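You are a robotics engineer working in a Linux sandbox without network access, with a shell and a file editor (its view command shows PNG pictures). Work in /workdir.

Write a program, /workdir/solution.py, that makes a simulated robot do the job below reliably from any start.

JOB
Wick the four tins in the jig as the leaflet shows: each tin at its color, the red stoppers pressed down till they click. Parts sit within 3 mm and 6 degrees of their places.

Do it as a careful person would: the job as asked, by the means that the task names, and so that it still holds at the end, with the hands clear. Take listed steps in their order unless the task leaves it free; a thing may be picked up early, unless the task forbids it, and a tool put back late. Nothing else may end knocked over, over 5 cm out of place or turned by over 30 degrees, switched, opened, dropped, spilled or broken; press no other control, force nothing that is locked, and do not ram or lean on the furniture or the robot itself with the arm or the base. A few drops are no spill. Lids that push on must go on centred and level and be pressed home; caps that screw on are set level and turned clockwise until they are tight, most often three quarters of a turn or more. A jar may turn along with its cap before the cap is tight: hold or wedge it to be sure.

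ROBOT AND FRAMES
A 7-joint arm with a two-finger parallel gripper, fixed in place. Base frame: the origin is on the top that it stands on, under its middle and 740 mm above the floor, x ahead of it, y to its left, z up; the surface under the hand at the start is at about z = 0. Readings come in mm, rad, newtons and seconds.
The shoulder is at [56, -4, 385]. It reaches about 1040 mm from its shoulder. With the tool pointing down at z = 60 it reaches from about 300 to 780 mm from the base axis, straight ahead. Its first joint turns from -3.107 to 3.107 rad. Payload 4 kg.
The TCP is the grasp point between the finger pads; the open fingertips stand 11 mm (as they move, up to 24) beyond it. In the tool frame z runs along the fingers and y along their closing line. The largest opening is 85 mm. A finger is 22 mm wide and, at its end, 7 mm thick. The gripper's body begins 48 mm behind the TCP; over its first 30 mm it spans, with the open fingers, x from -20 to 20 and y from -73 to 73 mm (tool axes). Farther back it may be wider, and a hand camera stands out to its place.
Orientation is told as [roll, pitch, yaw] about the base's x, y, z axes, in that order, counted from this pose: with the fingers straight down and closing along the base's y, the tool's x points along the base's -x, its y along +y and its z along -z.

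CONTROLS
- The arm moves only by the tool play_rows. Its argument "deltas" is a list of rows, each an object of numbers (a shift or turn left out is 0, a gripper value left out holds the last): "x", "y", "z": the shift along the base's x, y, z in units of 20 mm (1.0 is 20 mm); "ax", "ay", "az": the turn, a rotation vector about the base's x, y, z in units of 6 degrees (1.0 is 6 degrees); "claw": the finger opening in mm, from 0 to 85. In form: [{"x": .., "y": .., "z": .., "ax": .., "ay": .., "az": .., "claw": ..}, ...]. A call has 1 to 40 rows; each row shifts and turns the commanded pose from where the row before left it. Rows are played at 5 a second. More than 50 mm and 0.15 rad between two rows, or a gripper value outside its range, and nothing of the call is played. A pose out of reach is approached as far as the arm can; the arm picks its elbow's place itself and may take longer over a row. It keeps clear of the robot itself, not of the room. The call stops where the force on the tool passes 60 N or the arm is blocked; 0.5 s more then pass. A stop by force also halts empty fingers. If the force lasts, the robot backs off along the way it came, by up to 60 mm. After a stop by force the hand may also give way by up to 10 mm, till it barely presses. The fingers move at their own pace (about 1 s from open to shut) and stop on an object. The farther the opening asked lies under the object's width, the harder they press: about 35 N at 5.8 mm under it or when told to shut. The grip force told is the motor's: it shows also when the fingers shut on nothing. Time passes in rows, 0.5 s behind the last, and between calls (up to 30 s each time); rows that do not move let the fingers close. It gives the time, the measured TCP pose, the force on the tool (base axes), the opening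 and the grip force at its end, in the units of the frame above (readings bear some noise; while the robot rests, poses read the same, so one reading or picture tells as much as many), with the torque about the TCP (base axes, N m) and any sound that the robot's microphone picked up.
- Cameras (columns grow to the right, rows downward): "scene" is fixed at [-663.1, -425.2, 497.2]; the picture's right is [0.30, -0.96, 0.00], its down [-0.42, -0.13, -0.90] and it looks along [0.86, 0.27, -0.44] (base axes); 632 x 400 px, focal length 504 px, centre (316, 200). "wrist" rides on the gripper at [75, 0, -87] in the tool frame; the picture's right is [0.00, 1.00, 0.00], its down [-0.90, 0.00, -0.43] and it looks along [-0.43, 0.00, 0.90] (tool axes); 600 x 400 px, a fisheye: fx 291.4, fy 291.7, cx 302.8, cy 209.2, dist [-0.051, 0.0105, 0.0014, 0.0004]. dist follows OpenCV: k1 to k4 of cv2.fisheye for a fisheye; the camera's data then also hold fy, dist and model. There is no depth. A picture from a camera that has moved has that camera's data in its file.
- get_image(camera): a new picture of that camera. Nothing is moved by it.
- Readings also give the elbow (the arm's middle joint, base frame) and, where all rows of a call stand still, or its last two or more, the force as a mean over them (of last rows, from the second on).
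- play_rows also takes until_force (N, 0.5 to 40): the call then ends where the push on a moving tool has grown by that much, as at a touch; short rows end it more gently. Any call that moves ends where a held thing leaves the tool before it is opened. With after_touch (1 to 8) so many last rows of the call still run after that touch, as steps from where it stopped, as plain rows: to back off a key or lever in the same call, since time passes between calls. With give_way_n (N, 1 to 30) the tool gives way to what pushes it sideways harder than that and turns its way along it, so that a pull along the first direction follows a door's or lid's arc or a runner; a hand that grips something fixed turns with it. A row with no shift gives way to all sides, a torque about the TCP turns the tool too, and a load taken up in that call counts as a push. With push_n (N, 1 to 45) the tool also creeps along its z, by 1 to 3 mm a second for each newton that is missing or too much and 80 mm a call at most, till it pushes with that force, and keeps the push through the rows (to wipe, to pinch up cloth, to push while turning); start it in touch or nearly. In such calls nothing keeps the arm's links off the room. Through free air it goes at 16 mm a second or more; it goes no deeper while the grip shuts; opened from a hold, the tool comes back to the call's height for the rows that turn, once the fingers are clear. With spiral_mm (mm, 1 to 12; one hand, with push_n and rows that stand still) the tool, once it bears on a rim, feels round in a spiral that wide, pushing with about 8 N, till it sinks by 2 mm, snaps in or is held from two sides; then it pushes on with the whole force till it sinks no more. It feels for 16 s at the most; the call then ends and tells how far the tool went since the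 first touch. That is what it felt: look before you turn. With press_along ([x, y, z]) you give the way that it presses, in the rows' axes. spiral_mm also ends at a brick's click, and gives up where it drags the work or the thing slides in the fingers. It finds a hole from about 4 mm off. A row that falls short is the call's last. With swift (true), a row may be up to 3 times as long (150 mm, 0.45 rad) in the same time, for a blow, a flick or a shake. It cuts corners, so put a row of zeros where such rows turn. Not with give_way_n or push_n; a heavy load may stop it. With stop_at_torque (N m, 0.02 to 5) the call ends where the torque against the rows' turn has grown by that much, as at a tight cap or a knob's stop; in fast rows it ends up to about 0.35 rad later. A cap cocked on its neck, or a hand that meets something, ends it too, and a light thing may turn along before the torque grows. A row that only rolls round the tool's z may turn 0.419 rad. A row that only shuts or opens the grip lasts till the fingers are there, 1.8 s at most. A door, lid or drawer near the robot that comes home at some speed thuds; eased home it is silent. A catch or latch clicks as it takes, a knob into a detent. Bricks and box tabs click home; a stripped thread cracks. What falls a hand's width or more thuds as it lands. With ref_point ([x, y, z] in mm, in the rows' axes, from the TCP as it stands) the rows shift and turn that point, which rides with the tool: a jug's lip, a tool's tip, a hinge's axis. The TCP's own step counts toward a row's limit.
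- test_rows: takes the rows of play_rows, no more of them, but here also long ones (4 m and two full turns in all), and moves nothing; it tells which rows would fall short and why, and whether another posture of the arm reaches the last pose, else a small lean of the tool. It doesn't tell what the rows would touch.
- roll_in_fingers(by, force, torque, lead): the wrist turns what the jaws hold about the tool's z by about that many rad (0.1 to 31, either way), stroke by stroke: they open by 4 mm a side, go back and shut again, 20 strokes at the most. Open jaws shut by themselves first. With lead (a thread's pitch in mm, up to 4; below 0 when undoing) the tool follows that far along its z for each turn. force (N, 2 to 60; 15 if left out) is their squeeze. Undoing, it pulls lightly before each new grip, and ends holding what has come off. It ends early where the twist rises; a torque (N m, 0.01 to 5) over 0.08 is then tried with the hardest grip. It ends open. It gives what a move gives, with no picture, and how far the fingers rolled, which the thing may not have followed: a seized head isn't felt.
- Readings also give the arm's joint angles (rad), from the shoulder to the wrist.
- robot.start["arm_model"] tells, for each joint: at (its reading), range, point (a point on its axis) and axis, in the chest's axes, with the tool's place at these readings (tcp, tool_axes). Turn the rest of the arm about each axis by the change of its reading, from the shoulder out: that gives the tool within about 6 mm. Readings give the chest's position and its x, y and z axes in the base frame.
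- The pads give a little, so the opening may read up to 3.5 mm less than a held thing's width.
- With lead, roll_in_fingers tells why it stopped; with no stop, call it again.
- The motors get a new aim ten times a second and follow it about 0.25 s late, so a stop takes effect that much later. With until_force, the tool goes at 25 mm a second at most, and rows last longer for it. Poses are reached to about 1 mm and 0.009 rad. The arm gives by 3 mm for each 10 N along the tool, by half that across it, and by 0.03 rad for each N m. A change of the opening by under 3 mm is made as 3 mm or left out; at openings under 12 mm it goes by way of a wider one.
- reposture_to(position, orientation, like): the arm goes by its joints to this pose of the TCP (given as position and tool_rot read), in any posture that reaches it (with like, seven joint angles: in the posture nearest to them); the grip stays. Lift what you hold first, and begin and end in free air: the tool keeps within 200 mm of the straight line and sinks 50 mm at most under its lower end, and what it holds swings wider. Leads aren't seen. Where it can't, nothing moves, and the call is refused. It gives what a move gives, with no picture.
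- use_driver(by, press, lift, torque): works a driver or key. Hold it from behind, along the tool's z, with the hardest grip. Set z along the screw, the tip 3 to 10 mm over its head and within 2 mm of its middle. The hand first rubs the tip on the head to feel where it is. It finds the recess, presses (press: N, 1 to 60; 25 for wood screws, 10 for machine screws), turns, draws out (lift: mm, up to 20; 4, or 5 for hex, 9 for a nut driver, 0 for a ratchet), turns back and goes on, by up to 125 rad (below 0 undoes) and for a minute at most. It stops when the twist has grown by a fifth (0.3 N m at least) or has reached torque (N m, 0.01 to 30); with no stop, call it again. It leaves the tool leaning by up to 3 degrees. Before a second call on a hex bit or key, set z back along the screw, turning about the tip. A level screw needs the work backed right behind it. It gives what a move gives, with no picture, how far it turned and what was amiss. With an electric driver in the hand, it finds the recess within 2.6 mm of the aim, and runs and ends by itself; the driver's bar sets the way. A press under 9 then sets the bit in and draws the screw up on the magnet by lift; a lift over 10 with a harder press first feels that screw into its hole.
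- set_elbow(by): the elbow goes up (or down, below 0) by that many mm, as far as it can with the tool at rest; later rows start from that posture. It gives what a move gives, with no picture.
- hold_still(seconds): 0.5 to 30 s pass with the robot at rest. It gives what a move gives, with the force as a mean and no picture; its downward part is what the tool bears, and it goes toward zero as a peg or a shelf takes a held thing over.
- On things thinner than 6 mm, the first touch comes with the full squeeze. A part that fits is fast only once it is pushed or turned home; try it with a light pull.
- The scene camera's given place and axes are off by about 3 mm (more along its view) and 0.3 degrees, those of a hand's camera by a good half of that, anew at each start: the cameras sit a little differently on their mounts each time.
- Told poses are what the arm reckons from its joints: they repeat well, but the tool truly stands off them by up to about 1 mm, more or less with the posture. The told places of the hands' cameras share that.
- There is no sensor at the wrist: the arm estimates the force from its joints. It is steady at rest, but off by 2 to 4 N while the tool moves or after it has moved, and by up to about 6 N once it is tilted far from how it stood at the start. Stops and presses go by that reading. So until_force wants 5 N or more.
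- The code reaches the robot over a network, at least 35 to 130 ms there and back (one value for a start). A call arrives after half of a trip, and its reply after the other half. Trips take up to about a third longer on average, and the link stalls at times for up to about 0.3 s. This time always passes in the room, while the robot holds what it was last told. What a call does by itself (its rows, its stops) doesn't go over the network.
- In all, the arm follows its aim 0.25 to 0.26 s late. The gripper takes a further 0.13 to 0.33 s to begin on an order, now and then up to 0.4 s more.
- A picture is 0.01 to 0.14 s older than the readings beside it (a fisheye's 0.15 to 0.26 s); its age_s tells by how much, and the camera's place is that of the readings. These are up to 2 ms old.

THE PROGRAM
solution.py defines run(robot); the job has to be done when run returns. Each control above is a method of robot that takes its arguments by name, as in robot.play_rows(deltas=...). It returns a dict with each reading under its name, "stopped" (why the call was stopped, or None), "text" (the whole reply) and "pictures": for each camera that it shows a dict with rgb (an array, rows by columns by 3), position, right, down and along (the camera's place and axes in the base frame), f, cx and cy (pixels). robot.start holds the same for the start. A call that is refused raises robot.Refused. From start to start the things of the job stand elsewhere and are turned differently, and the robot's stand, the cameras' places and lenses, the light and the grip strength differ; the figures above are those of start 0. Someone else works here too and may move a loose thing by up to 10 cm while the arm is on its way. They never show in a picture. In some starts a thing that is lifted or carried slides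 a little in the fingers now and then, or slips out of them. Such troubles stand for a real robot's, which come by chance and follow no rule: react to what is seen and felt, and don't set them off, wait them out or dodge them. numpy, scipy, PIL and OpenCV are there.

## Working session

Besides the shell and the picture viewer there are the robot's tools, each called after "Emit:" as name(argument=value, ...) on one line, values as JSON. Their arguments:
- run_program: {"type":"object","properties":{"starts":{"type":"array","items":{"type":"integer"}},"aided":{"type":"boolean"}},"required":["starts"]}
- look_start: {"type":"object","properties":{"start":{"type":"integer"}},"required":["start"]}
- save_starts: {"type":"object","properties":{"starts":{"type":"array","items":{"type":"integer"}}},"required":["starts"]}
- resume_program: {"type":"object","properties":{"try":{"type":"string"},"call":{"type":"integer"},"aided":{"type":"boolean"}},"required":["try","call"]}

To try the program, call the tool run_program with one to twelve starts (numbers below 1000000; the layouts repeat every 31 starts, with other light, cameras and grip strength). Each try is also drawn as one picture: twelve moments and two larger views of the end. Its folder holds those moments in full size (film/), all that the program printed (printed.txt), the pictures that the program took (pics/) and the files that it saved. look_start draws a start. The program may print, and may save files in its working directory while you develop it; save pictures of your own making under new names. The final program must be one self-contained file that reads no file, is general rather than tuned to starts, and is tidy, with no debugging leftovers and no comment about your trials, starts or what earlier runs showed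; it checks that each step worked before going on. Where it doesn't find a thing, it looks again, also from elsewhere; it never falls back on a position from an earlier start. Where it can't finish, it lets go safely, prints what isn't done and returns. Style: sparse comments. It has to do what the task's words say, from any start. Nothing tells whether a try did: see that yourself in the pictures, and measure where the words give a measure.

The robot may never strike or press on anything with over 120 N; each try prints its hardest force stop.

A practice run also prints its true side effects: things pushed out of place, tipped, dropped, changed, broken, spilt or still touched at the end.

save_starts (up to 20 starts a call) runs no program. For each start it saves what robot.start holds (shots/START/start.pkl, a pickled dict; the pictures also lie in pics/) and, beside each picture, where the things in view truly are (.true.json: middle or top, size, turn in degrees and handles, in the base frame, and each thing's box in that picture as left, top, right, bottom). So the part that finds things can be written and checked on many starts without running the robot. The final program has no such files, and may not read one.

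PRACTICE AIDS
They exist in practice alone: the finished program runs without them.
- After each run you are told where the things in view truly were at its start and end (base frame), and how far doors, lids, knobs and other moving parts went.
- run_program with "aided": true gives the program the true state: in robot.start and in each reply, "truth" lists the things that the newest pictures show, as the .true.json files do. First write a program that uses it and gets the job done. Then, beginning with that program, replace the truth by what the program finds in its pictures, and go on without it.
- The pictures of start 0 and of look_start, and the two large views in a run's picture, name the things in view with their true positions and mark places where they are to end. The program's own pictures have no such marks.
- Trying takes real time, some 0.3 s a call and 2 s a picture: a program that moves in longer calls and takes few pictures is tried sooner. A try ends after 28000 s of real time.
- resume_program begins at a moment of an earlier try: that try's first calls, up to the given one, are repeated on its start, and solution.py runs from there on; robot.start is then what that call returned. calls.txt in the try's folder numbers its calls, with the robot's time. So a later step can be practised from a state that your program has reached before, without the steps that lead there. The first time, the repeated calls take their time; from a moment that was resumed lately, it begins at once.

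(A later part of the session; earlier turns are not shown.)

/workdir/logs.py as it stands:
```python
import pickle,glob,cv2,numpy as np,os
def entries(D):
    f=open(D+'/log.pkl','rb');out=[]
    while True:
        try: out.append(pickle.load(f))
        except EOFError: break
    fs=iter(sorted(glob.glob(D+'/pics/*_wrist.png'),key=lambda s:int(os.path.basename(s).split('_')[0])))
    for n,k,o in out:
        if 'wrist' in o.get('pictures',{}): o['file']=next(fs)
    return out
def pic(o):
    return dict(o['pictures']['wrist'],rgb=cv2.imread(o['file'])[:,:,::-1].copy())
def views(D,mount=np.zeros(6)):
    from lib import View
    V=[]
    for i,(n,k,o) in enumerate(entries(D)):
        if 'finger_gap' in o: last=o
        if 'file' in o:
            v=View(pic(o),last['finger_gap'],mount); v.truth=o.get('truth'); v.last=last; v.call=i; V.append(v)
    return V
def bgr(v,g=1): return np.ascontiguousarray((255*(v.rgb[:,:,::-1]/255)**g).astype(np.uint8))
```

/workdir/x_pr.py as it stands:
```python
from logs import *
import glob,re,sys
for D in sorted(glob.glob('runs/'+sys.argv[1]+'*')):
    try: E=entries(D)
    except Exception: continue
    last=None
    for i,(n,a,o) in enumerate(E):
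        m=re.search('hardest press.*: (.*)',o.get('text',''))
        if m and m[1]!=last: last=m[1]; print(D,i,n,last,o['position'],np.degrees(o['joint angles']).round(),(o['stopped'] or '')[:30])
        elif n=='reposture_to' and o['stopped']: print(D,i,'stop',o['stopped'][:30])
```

Emit:
run_program(starts=[20,42,62,34,36,40,43,47], aided=true)

```text
start 20: the program ran to its end; ended at 2683 s after 1705 calls; force stops 0; side effects: none; picture: runs/023_start20/film.png
truly, at the start (base frame, mm): teal tin middle [422.0, 390.0, 21.0], turned -78.0 degrees; waxed wick middle [357.0, 383.0, 37.0], turned -118.0 degrees; wick bar middle [172.0, 68.0, 6.0], turned -173.0 degrees; pink tin middle [128.0, 553.0, 21.0], turned -70.0 degrees; waxed wick middle [337.0, 241.0, 37.0], turned -57.0 degrees; wick bar middle [136.0, -144.0, 6.0], turned 161.0 degrees; yellow tin middle [392.0, 523.0, 21.0], turned -26.0 degrees; waxed wick middle [459.0, 188.0, 37.0], turned -13.0 degrees; wick bar middle [320.0, -104.0, 6.0], turned 109.0 degrees; blue tin middle [241.0, 469.0, 21.0], turned -162.0 degrees; waxed wick middle [426.0, 108.0, 37.0], turned -164.0 degrees; wick bar middle [455.0, -110.0, 6.0], turned 121.0 degrees; red wick stopper middle [342.0, 152.0, 7.0], turned -114.0 degrees; red wick stopper middle [326.0, 5.0, 7.0], turned 111.0 degrees; red wick stopper middle [391.0, 73.0, 7.0], turned -107.0 degrees; red wick stopper middle [414.0, -3.0, 7.0], turned 77.0 degrees
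truly, at the end (base frame, mm): teal tin middle [283.0, 346.0, 29.0], turned -64.0 degrees; waxed wick middle [283.0, 345.0, 49.0], turned -21.0 degrees; wick bar middle [283.0, 345.0, 51.0], turned 180.0 degrees; pink tin middle [283.0, 256.0, 29.0], turned -116.0 degrees; wick bar middle [283.0, 166.0, 51.0], turned -180.0 degrees; yellow tin middle [283.0, 166.0, 29.0], turned -79.0 degrees; wick bar middle [283.0, 256.0, 51.0], turned -180.0 degrees; blue tin middle [283.0, 76.0, 29.0], turned 142.0 degrees; wick bar middle [284.0, 76.0, 51.0], turned 180.0 degrees; red wick stopper middle [283.0, 345.0, 64.0], turned 129.0 degrees; red wick stopper middle [283.0, 256.0, 64.0], turned 158.0 degrees; red wick stopper middle [283.0, 76.0, 64.0], turned -103.0 degrees; red wick stopper middle [284.0, 167.0, 64.0], turned 101.0 degrees; wick rest middle [400.0, 221.0, 4.0], turned -89.0 degrees; leaflet middle [587.0, 210.0, 133.0], turned -90.0 degrees
truly, parts that move: door lever turns from 0 (shut) to 40 (open) degrees: -0 at the start, -0 to -0 on the way, -0 at the end
  early bar [172.  69.   0.] 5 18
  at bar d0.5 s0.30
  tin dz 5.6 [0. 0.] tilt 6
Looking again: SABOTAGE tin.
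  refused 2 [ 32.  40.   0. 117.  78. -43. -29.] [78. 46.  0. 90. 53. 60. 52.] [395. 451. 225.] [376. 453. 225
  refused 1 [ 32.  40.   0. 117.  78. -43. -29.] [52. 42.  0. 79. -5. 58. 78.] [395. 451. 225.] [386. 452. 225
  refused 0 [ 32.  40.   0. 117.  78. -43. -29.] [ 40.  39.   0.  95. -40.  43.  98.] [395. 451. 225.] [391. 4
  refused 0 [ 40.  39.   0.  95. -40.  43.  98.] [52. 42.  0. 79. -5. 58. 78.] [391. 451. 225.] [386. 452. 225
  refused 1 [52. 42.  0. 79. -5. 58. 78.] [78. 46.  0. 90. 53. 60. 52.] [386. 452. 225.] [376. 453. 225.]
  refused 0 [52. 42.  0. 79. -5. 58. 78.] [66. 45.  0. 78. 22. 63. 70.] [386. 452. 225.] [381. 453. 225.]
  refused 0 [66. 45.  0. 78. 22. 63. 70.] [78. 46.  0. 90. 53. 60. 52.] [381. 453. 225.] [376. 453. 225.]
Looking again: the arm stopped (out of reach).
  refused 2 [78. 53.  0. 91. 57. 56. 46.] [77. 58.  0. 77. 46. 69. 47.] [376. 453. 165.] [378. 458. 165.]
  refused 1 [78. 53.  0. 91. 57. 56. 46.] [78. 55.  0. 84. 51. 62. 47.] [376. 453. 165.] [377. 456. 165.]
  refused 0 [78. 53.  0. 91. 57. 56. 46.] [78. 54.  0. 88. 54. 59. 46.] [376. 453. 165.] [377. 454. 165.]
  refused 0 [78. 54.  0. 88. 54. 59. 46.] [78. 55.  0. 84. 51. 62. 47.] [377. 454. 165.] [377. 456. 165.]
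  refused 1 [78. 55.  0. 84. 51. 62. 47.] [77. 58.  0. 77. 46. 69. 47.] [377. 456. 165.] [378. 458. 165.]
  refused 0 [78. 55.  0. 84. 51. 62. 47.] [77. 57.  0. 80. 48. 66. 47.] [377. 456. 165.] [377. 457. 165.]
  refused 0 [77. 57.  0. 80. 48. 66. 47.] [77. 58.  0. 77. 46. 69. 47.] [377. 457. 165.] [378. 458. 165.]
  stands? wick 0.51 [0.1 0.6 4.9] 1
Looking again: SABOTAGE wick.
Looking again: the arm stopped (stopped in row 4: the held thing left the tool; the commanded pose is now the 
Looking again: SABOTAGE bar.
  bar dz 2.2 [0. 0.] tilt 31
Looking again: SABOTAGE stopper.
Looking again: no stopper was found within reach.
Looking again: no stopper was found within reach.
Looking again: no stopper was found within reach.
Looking again: no stopper was found within reach.
All four tins are wicked.

start 42: the program ran to its end; ended at 1612 s after 1120 calls; force stops 0; side effects: none; picture: runs/023_start42/film.png
truly, at the start (base frame, mm): teal tin middle [330.0, 424.0, 21.0], turned -86.0 degrees; waxed wick middle [409.0, 466.0, 37.0], turned -78.0 degrees; wick bar middle [471.0, -70.0, 6.0], turned 137.0 degrees; pink tin middle [171.0, 637.0, 21.0], turned 159.0 degrees; waxed wick middle [407.0, 267.0, 37.0], turned 111.0 degrees; wick bar middle [306.0, 18.0, 6.0], turned -146.0 degrees; yellow tin middle [370.0, 533.0, 21.0], turned -161.0 degrees; waxed wick middle [286.0, 260.0, 37.0], turned 41.0 degrees; wick bar middle [278.0, -127.0, 6.0], turned -157.0 degrees; blue tin middle [79.0, 494.0, 21.0], turned -128.0 degrees; waxed wick middle [316.0, 208.0, 37.0], turned -80.0 degrees; wick bar middle [150.0, -15.0, 6.0], turned 106.0 degrees; red wick stopper middle [341.0, 91.0, 7.0], turned -59.0 degrees; red wick stopper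 middle [215.0, 15.0, 7.0], turned -164.0 degrees; red wick stopper middle [401.0, 112.0, 7.0], turned -90.0 degrees; red wick stopper middle [393.0, 48.0, 7.0], turned 174.0 degrees
truly, at the end (base frame, mm): teal tin middle [233.0, 396.0, 29.0], turned -71.0 degrees; wick bar middle [232.0, 213.0, 51.0], turned 178.0 degrees; pink tin middle [233.0, 305.0, 29.0], turned 152.0 degrees; wick bar middle [233.0, 124.0, 51.0], turned -180.0 degrees; yellow tin middle [232.0, 215.0, 29.0], turned -162.0 degrees; wick bar middle [234.0, 394.0, 51.0], turned 0.0 degrees; blue tin middle [233.0, 125.0, 29.0], turned -173.0 degrees; waxed wick middle [234.0, 395.0, 49.0], turned 125.0 degrees; wick bar middle [233.0, 304.0, 51.0], turned -180.0 degrees; red wick stopper middle [234.0, 124.0, 64.0], turned -23.0 degrees; red wick stopper middle [233.0, 305.0, 64.0], turned -99.0 degrees; red wick stopper middle [233.0, 214.0, 64.0], turned -67.0 degrees; red wick stopper middle [234.0, 395.0, 64.0], turned -142.0 degrees; wick rest middle [348.0, 275.0, 4.0], turned -90.0 degrees; leaflet middle [537.0, 260.0, 133.0], turned -90.0 degrees
Looking again: SABOTAGE tin.
Looking again: SABOTAGE wick.
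  at bar d4.4 s0.02
Looking again: the bar is no longer where it was.
Looking again: SABOTAGE bar.
Looking again: SABOTAGE stopper.
All four tins are wicked.

start 62: the program ran to its end; ended at 2671 s after 1708 calls; force stops 0; side effects: none; picture: runs/023_start62/film.png
truly, at the start (base frame, mm): teal tin middle [419.0, -53.0, 21.0], turned -142.0 degrees; waxed wick middle [380.0, -102.0, 37.0], turned 75.0 degrees; wick bar middle [-59.0, -200.0, 6.0], turned 167.0 degrees; pink tin middle [462.0, 97.0, 21.0], turned -9.0 degrees; waxed wick middle [310.0, -168.0, 37.0], turned 101.0 degrees; wick bar middle [-107.0, -284.0, 6.0], turned -136.0 degrees; yellow tin middle [503.0, -138.0, 21.0], turned 34.0 degrees; waxed wick middle [273.0, -360.0, 37.0], turned 164.0 degrees; wick bar middle [56.0, -527.0, 6.0], turned 159.0 degrees; blue tin middle [331.0, 122.0, 21.0], turned -77.0 degrees; waxed wick middle [187.0, -335.0, 37.0], turned 69.0 degrees; wick bar middle [-109.0, -412.0, 6.0], turned 122.0 degrees; red wick stopper middle [204.0, -292.0, 7.0], turned -26.0 degrees; red wick stopper middle [54.0, -372.0, 7.0], turned -135.0 degrees; red wick stopper middle [52.0, -419.0, 7.0], turned 122.0 degrees; red wick stopper middle [16.0, -404.0, 7.0], turned 10.0 degrees
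truly, at the end (base frame, mm): teal tin middle [303.0, -97.0, 29.0], turned -164.0 degrees; waxed wick middle [174.0, -224.0, 49.0], turned 30.0 degrees; wick bar middle [239.0, -160.0, 51.0], turned -45.0 degrees; pink tin middle [239.0, -161.0, 29.0], turned -67.0 degrees; waxed wick middle [303.0, -97.0, 49.0], turned -23.0 degrees; wick bar middle [303.0, -97.0, 51.0], turned -45.0 degrees; yellow tin middle [175.0, -224.0, 29.0], turned -10.0 degrees; waxed wick middle [239.0, -161.0, 49.0], turned -104.0 degrees; wick bar middle [174.0, -224.0, 51.0], turned 135.0 degrees; blue tin middle [111.0, -289.0, 29.0], turned 169.0 degrees; waxed wick middle [111.0, -290.0, 49.0], turned 63.0 degrees; wick bar middle [110.0, -290.0, 51.0], turned 135.0 degrees; red wick stopper middle [174.0, -224.0, 64.0], turned -83.0 degrees; red wick stopper middle [111.0, -290.0, 64.0], turned -120.0 degrees; red wick stopper middle [239.0, -161.0, 64.0], turned 117.0 degrees; red wick stopper middle [111.0, -272.0, 21.0], turned -33.0 degrees
Looking again: the arm stopped (stopped in row 5: the held thing left the tool; the commanded pose is now the 
Looking again: SABOTAGE tin.
  wick dz 3.6 [0. 0.] tilt 4
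Looking again: SABOTAGE wick.
  at wick d3.4 s0.61
  refused 2 [  10.   64.    0.   69.   37.   87. -146.] [ 17.  47.   0. 109.  66.  50.  32.] [ 535. -103.  165
Looking again: SABOTAGE bar.
  refused 2 [-111.   32.    0.  108.   -5.   39.   62.] [-133.   35.    0.  136.   66.  -40.  -11.] [ -77. -41
  refused 1 [-123.   29.    0.  121.  -53.   26.  106.] [-133.   35.    0.  136.   66.  -40.  -11.] [ -79. -41
  refused 0 [-128.   31.    0.  129.  -88.   29.  141.] [-133.   35.    0.  136.   66.  -40.  -11.] [ -81. -41
Looking again: SABOTAGE stopper.
Looking again: no stopper was found within reach.
  stands? bar 0.49 [-0.9 -0.3  0.9] 5
Looking again: no stopper was found within reach.
Looking again: no stopper was found within reach.
Looking again: no stopper was found within reach.
Looking again: no stopper was found within reach.
Looking again: no stopper was found within reach.
Looking again: no stopper was found within reach.
Not done: stopper at pocket 4

start 34: the program ran to its end; ended at 1852 s after 1199 calls; force stops 0; side effects: none; picture: runs/023_start34/film.png
truly, at the start (base frame, mm): teal tin middle [657.0, 156.0, 21.0], turned 122.0 degrees; waxed wick middle [598.0, 109.0, 37.0], turned -129.0 degrees; wick bar middle [226.0, 32.0, 6.0], turned -106.0 degrees; pink tin middle [722.0, 346.0, 21.0], turned -135.0 degrees; waxed wick middle [572.0, 2.0, 37.0], turned 121.0 degrees; wick bar middle [272.0, -253.0, 6.0], turned 91.0 degrees; yellow tin middle [650.0, 294.0, 21.0], turned -46.0 degrees; waxed wick middle [456.0, 47.0, 37.0], turned -108.0 degrees; wick bar middle [197.0, -219.0, 6.0], turned -117.0 degrees; blue tin middle [402.0, 336.0, 21.0], turned 151.0 degrees; waxed wick middle [405.0, -119.0, 37.0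], turned 125.0 degrees; wick bar middle [176.0, -63.0, 6.0], turned -138.0 degrees; red wick stopper middle [395.0, -44.0, 7.0], turned -153.0 degrees; red wick stopper middle [312.0, -109.0, 7.0], turned -114.0 degrees; red wick stopper middle [321.0, -184.0, 7.0], turned 146.0 degrees; red wick stopper middle [389.0, -195.0, 7.0], turned -128.0 degrees
truly, at the end (base frame, mm): teal tin middle [515.0, 186.0, 29.0], turned 137.0 degrees; wick bar middle [451.0, 122.0, 51.0], turned -44.0 degrees; pink tin middle [451.0, 122.0, 29.0], turned -135.0 degrees; waxed wick middle [451.0, 121.0, 49.0], turned 130.0 degrees; wick bar middle [324.0, -6.0, 51.0], turned 135.0 degrees; yellow tin middle [388.0, 58.0, 29.0], turned -64.0 degrees; waxed wick middle [514.0, 185.0, 49.0], turned 54.0 degrees; wick bar middle [387.0, 58.0, 51.0], turned -45.0 degrees; blue tin middle [324.0, -6.0, 29.0], turned 106.0 degrees; wick bar middle [514.0, 185.0, 51.0], turned -45.0 degrees; red wick stopper middle [451.0, 121.0, 64.0], turned -127.0 degrees; red wick stopper middle [324.0, -6.0, 64.0], turned -92.0 degrees; red wick stopper middle [388.0, 58.0, 64.0], turned -143.0 degrees; red wick stopper middle [514.0, 185.0, 64.0], turned -53.0 degrees; wick rest middle [511.0, 19.0, 4.0], turned -135.0 degrees; leaflet middle [634.0, -125.0, 133.0], turned -135.0 degrees
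Looking again: SABOTAGE tin.
Looking again: the arm stopped (stopped in row 4: the held thing left the tool; the commanded pose is now the 
Looking again: SABOTAGE wick.
  over bar d2.5 s0.46
  post bar d1.7 s0.38
Looking again: SABOTAGE bar.
Looking again: SABOTAGE stopper.
All four tins are wicked.

start 36: the program ran to its end; ended at 1703 s after 1106 calls; force stops 0; side effects: none; picture: runs/023_start36/film.png
truly, at the start (base frame, mm): teal tin middle [309.0, 465.0, 21.0], turned 27.0 degrees; waxed wick middle [348.0, 300.0, 41.0], turned -90.0 degrees; wick bar middle [243.0, -68.0, 6.0], turned -143.0 degrees; pink tin middle [150.0, 594.0, 21.0], turned 13.0 degrees; waxed wick middle [398.0, 296.0, 37.0], turned -114.0 degrees; wick bar middle [298.0, 108.0, 6.0], turned 89.0 degrees; yellow tin middle [434.0, 548.0, 21.0], turned 33.0 degrees; waxed wick middle [297.0, 182.0, 37.0], turned 96.0 degrees; wick bar middle [265.0, -183.0, 6.0], turned 98.0 degrees; blue tin middle [81.0, 387.0, 21.0], turned -49.0 degrees; waxed wick middle [348.0, 150.0, 41.0], turned -90.0 degrees; wick bar middle [323.0, -85.0, 6.0], turned 89.0 degrees; red wick stopper middle [310.0, 41.0, 7.0], turned -133.0 degrees; red wick stopper middle [402.0, 85.0, 7.0], turned -46.0 degrees; red wick stopper middle [410.0, 150.0, 7.0], turned -132.0 degrees; red wick stopper middle [404.0, -54.0, 7.0], turned 180.0 degrees
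truly, at the end (base frame, mm): teal tin middle [233.0, 345.0, 29.0], turned 46.0 degrees; wick bar middle [233.0, 256.0, 51.0], turned 179.0 degrees; pink tin middle [233.0, 255.0, 29.0], turned -10.0 degrees; waxed wick middle [233.0, 346.0, 49.0], turned 28.0 degrees; wick bar middle [233.0, 346.0, 51.0], turned -180.0 degrees; yellow tin middle [233.0, 166.0, 29.0], turned 26.0 degrees; wick bar middle [234.0, 76.0, 51.0], turned -180.0 degrees; blue tin middle [234.0, 75.0, 29.0], turned -138.0 degrees; wick bar middle [233.0, 166.0, 51.0], turned -180.0 degrees; red wick stopper middle [234.0, 76.0, 64.0], turned -111.0 degrees; red wick stopper middle [232.0, 256.0, 64.0], turned -21.0 degrees; red wick stopper middle [233.0, 166.0, 64.0], turned 83.0 degrees; red wick stopper middle [233.0, 346.0, 64.0], turned -98.0 degrees; wick rest middle [349.0, 226.0, 4.0], turned -90.0 degrees; leaflet middle [537.0, 210.0, 133.0], turned -90.0 degrees
Looking again: SABOTAGE tin.
  wick dz 4.5 [0. 0.] tilt 15
Looking again: SABOTAGE wick.
  refused 2 [  84.   55.    0.   94.   62.   62. -145.] [83. 52.  0. 93. 54. 58. 43.] [348. 447. 165.] [327. 4
Looking again: SABOTAGE bar.
  at bar d2.6 s0.59
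  at bar d4.2 s0.56
  refused 2 [73. 57.  0. 59. 26. 90. 42.] [ 38.  34.   0. 122.  80. -34. -35.] [344. 450. 225.] [345. 439. 225
  refused 1 [56. 38.  0. 88. -4. 52. 52.] [ 38.  34.   0. 122.  80. -34. -35.] [345. 444. 225.] [345. 439. 225
  refused 0 [ 46.  32.   0. 105. -37.  32.  81.] [ 38.  34.   0. 122.  80. -34. -35.] [345. 442. 225.] [345. 4
Looking again: SABOTAGE stopper.
All four tins are wicked.

start 40: the program ran to its end; ended at 2077 s after 1352 calls; force stops 0; side effects: none; picture: runs/023_start40/film.png
truly, at the start (base frame, mm): teal tin middle [402.0, 535.0, 21.0], turned -56.0 degrees; waxed wick middle [317.0, 431.0, 25.0], turned 21.0 degrees; wick bar middle [159.0, 229.0, 6.0], turned -69.0 degrees; pink tin middle [290.0, 708.0, 21.0], turned 173.0 degrees; waxed wick middle [457.0, 418.0, 37.0], turned -70.0 degrees; wick bar middle [369.0, 109.0, 6.0], turned -69.0 degrees; yellow tin middle [444.0, 632.0, 21.0], turned -98.0 degrees; waxed wick middle [375.0, 337.0, 41.0], turned -94.0 degrees; wick bar middle [395.0, -11.0, 6.0], turned 107.0 degrees; blue tin middle [192.0, 599.0, 21.0], turned 80.0 degrees; waxed wick middle [441.0, 321.0, 37.0], turned 40.0 degrees; wick bar middle [263.0, 91.0, 6.0], turned 166.0 degrees; red wick stopper middle [416.0, 208.0, 7.0], turned 88.0 degrees; red wick stopper middle [437.0, 253.0, 7.0], turned 111.0 degrees; red wick stopper middle [436.0, 96.0, 7.0], turned -88.0 degrees
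truly, at the end (base frame, mm): teal tin middle [283.0, 495.0, 29.0], turned -41.0 degrees; wick bar middle [281.0, 406.0, 51.0], turned 0.0 degrees; pink tin middle [282.0, 405.0, 29.0], turned 161.0 degrees; wick bar middle [284.0, 496.0, 51.0], turned 0.0 degrees; yellow tin middle [283.0, 316.0, 29.0], turned 65.0 degrees; wick bar middle [283.0, 226.0, 51.0], turned -180.0 degrees; blue tin middle [283.0, 226.0, 29.0], turned 50.0 degrees; waxed wick middle [283.0, 496.0, 49.0], turned -80.0 degrees; wick bar middle [283.0, 316.0, 51.0], turned 180.0 degrees; red wick stopper middle [283.0, 496.0, 64.0], turned 172.0 degrees; red wick stopper middle [282.0, 227.0, 64.0], turned 110.0 degrees; red wick stopper middle [282.0, 406.0, 64.0], turned 142.0 degrees; red wick stopper middle [283.0, 317.0, 64.0], turned -67.0 degrees; wick rest middle [377.0, 362.0, 4.0], turned -94.0 degrees; leaflet middle [587.0, 360.0, 133.0], turned -90.0 degrees
Looking again: SABOTAGE tin.
  at tin d2.5 s0.28
  refused 2 [  56.   50.    0.   85.  -17.   19. -153.] [ 85.  48.   0. 121. -11. -42.   3.] [420. 587. 165.] 
  refused 1 [ 75.  60.   0.  54.  13.  67. -99.] [ 85.  48.   0. 121. -11. -42.   3.] [287. 610. 165.] [158. 6
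  refused 0 [  88.   49.    0.   88.   50.   37. -100.] [ 85.  48.   0. 121. -11. -42.   3.] [222. 611. 165.] 
  tin dz 6.5 [0. 0.] tilt -7
  tin dz 4.4 [0. 0.] tilt -7
Looking again: SABOTAGE wick.
  stands? wick 0.49 [-0.8  0.7  4.3] 1
  at wick d2.9 s0.48
  at wick d0.6 s0.39
Looking again: SABOTAGE bar.
Looking again: SABOTAGE stopper.
  refused 2 [ 48.  35.   0. 138.  79. -42. -10.] [ 78.  28.   0. 115.  -5.  34.  46.] [138. 392. 195.] [129. 3
  refused 2 [ 49.  35.   0. 138.  79. -42. -10.] [ 78.  28.   0. 115.  -5.  34.  46.] [136. 395. 195.] [128. 3
  refused 1 [ 49.  35.   0. 138.  79. -42. -10.] [ 65.  26.   0. 129. -62.  22. 113.] [136. 395. 195.] [132. 3
  refused 0 [ 49.  35.   0. 138.  79. -42. -10.] [ 57.  29.   0. 134.  90. -30. -31.] [136. 395. 195.] [134. 3
  refused 0 [ 57.  29.   0. 134.  90. -30. -31.] [ 65.  26.   0. 129. -62.  22. 113.] [134. 396. 195.] [132. 3
All four tins are wicked.

start 43: the program ran to its end; ended at 2484 s after 1461 calls; force stops 0; side effects: none; picture: runs/023_start43/film.png
truly, at the start (base frame, mm): teal tin middle [399.0, 507.0, 21.0], turned 94.0 degrees; waxed wick middle [417.0, 394.0, 41.0], turned -88.0 degrees; wick bar middle [527.0, 50.0, 6.0], turned 155.0 degrees; pink tin middle [252.0, 708.0, 21.0], turned -100.0 degrees; waxed wick middle [365.0, 338.0, 37.0], turned 113.0 degrees; wick bar middle [338.0, -57.0, 6.0], turned 14.0 degrees; yellow tin middle [443.0, 630.0, 21.0], turned -91.0 degrees; waxed wick middle [352.0, 262.0, 37.0], turned -176.0 degrees; wick bar middle [174.0, 84.0, 6.0], turned -41.0 degrees; blue tin middle [218.0, 567.0, 21.0], turned 84.0 degrees; waxed wick middle [355.0, 215.0, 37.0], turned -143.0 degrees; wick bar middle [407.0, 154.0, 6.0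], turned -30.0 degrees; red wick stopper middle [393.0, 61.0, 7.0], turned 165.0 degrees; red wick stopper middle [294.0, 41.0, 7.0], turned -174.0 degrees; red wick stopper middle [396.0, -1.0, 7.0], turned 129.0 degrees; red wick stopper middle [323.0, 84.0, 7.0], turned -127.0 degrees
truly, at the end (base frame, mm): teal tin middle [283.0, 445.0, 29.0], turned 101.0 degrees; waxed wick middle [283.0, 267.0, 49.0], turned -90.0 degrees; wick bar middle [527.0, 50.0, 6.0], turned 155.0 degrees; pink tin middle [283.0, 355.0, 29.0], turned -108.0 degrees; waxed wick middle [268.0, 363.0, 43.0], turned 69.0 degrees; wick bar middle [283.0, 176.0, 51.0], turned 0.0 degrees; yellow tin middle [283.0, 266.0, 29.0], turned -90.0 degrees; waxed wick middle [283.0, 356.0, 49.0], turned -160.0 degrees; wick bar middle [283.0, 356.0, 51.0], turned 0.0 degrees; blue tin middle [283.0, 175.0, 29.0], turned 55.0 degrees; wick bar middle [283.0, 266.0, 51.0], turned 0.0 degrees; red wick stopper middle [192.0, 164.0, 7.0], turned -136.0 degrees; red wick stopper middle [283.0, 356.0, 64.0], turned -122.0 degrees; red wick stopper middle [283.0, 177.0, 64.0], turned 173.0 degrees; red wick stopper middle [283.0, 267.0, 64.0], turned -99.0 degrees; wick rest middle [421.0, 319.0, 4.0], turned -88.0 degrees
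  at tin d6.3 s0.13
Looking again: the tin is no longer where it was.
Looking again: SABOTAGE tin.
Looking again: SABOTAGE wick.
Looking again: no wick was found within reach.
Looking again: the wick is no longer where it was.
Looking again: no wick was found within reach.
Looking again: no wick was found within reach.
  at wick d1.0 s0.37
Looking again: the wick is not in the fingers.
Looking again: no wick was found within reach.
  stands? wick 0.51 [0.1 1.3 4.1] 1
Looking again: no wick was found within reach.
Looking again: SABOTAGE bar.
Looking again: SABOTAGE stopper.
Not done: wick at pocket 4, bar at pocket 4, stopper at pocket 4

start 47: the program ran to its end; ended at 1722 s after 1162 calls; force stops 0; side effects: none; picture: runs/023_start47/film.png
truly, at the start (base frame, mm): teal tin middle [481.0, 490.0, 21.0], turned -113.0 degrees; waxed wick middle [335.0, 483.0, 37.0], turned 4.0 degrees; wick bar middle [233.0, -108.0, 6.0], turned -134.0 degrees; pink tin middle [292.0, 585.0, 21.0], turned -85.0 degrees; waxed wick middle [342.0, 299.0, 37.0], turned 57.0 degrees; wick bar middle [472.0, -99.0, 6.0], turned 117.0 degrees; yellow tin middle [507.0, 582.0, 21.0], turned -95.0 degrees; waxed wick middle [360.0, 247.0, 37.0], turned 136.0 degrees; wick bar middle [246.0, -4.0, 6.0], turned -43.0 degrees; blue tin middle [137.0, 385.0, 21.0], turned 160.0 degrees; waxed wick middle [354.0, 186.0, 37.0], turned -23.0 degrees; wick bar middle [342.0, -118.0, 6.0], turned -13.0 degrees; red wick stopper middle [387.0, 128.0, 7.0], turned 72.0 degrees; red wick stopper middle [201.0, 119.0, 7.0], turned -25.0 degrees; red wick stopper middle [377.0, 57.0, 7.0], turned -122.0 degrees; red wick stopper middle [333.0, 95.0, 7.0], turned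 -156.0 degrees
truly, at the end (base frame, mm): teal tin middle [282.0, 395.0, 29.0], turned -105.0 degrees; wick bar middle [283.0, 305.0, 51.0], turned 180.0 degrees; pink tin middle [283.0, 305.0, 29.0], turned -88.0 degrees; waxed wick middle [283.0, 306.0, 49.0], turned 77.0 degrees; wick bar middle [283.0, 215.0, 51.0], turned 180.0 degrees; yellow tin middle [282.0, 215.0, 29.0], turned -102.0 degrees; waxed wick middle [282.0, 396.0, 49.0], turned -33.0 degrees; wick bar middle [283.0, 396.0, 51.0], turned 0.0 degrees; blue tin middle [283.0, 126.0, 29.0], turned 101.0 degrees; wick bar middle [284.0, 126.0, 51.0], turned 0.0 degrees; red wick stopper middle [283.0, 306.0, 64.0], turned 120.0 degrees; red wick stopper middle [282.0, 396.0, 64.0], turned 38.0 degrees; red wick stopper middle [283.0, 126.0, 64.0], turned -115.0 degrees; red wick stopper middle [284.0, 215.0, 64.0], turned 143.0 degrees; wick rest middle [398.0, 275.0, 4.0], turned -90.0 degrees; leaflet middle [557.0, 202.0, 133.0], turned -89.0 degrees
  early stopper [200. 120.   0.] 4 9
  at stopper d1.5 s0.32
Looking again: SABOTAGE tin.
  tin dz 6.0 [0. 0.] tilt 2
  tin dz 5.8 [0. 0.] tilt 2
  tin dz 6.0 [0. 0.] tilt -4
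  tin dz 6.0 [0. 0.] tilt -4
  tin dz 5.5 [0. 0.] tilt 0
  tin dz 4.5 [0. 0.] tilt 0
  tin dz 3.9 [1.2 0. ] tilt 0
  tin dz 3.3 [0.  1.2] tilt 0
  tin dz 8.2 [-1.2  0. ] tilt 0
  tin dz 7.2 [-0.  -1.2] tilt 0
Looking again: SABOTAGE wick.
  at wick d1.7 s0.29
  at wick d0.9 s0.32
  over wick d1.0 s0.02
Looking again: the wick has slid in the fingers.
Looking again: SABOTAGE bar.
Looking again: SABOTAGE stopper.
All four tins are wicked.
```

```bash
cd /workdir && ls && python3 x_pr.py 023; wc -l src/*.py
```

```text
base.py
build.py
cal007.pkl
calib0.py
cam.py
data.py
dev.py
ed.py
layouts.pkl
lib.py
logs.py
m.py
mont.py
o1
o2
p1.py
p10.py
p11.py
p12.py
p13.py
p2.py
p3.py
p4.py
p5.py
p6.py
p7.py
p8.py
p9.py
pics
runs
shots
solution.py
src
src_014
src_018
start0
t_aid.py
t_drop.py
t_pole.py
t_post.py
t_press.py
t_sab.py
t_survey.py
v
x1.py
x2.py
x_close.py
x_crop.py
x_eval.py
x_eval2.py
x_ex.py
x_ex2.py
x_fall.py
x_gap.py
x_hit.py
x_hit2.py
x_last.py
x_layouts.py
x_notes.py
x_over.py
x_plan.py
x_pr.py
x_room.py
x_scan.py
x_slips.py
x_stock.py
x_stop.py
x_trace.py
x_turn.py
x_turn2.py
x_w.py
x_w2.py
x_wall.py
x_why.py
x_why2.py
  125 src/a_head.py
  170 src/b_view.py
   82 src/c_jig.py
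  118 src/d_match.py
  273 src/e_scan.py
   37 src/f_hand.py
  208 src/g_arm.py
  212 src/h_plan.py
  211 src/i_bench.py
  273 src/j_job.py
 1709 total
```

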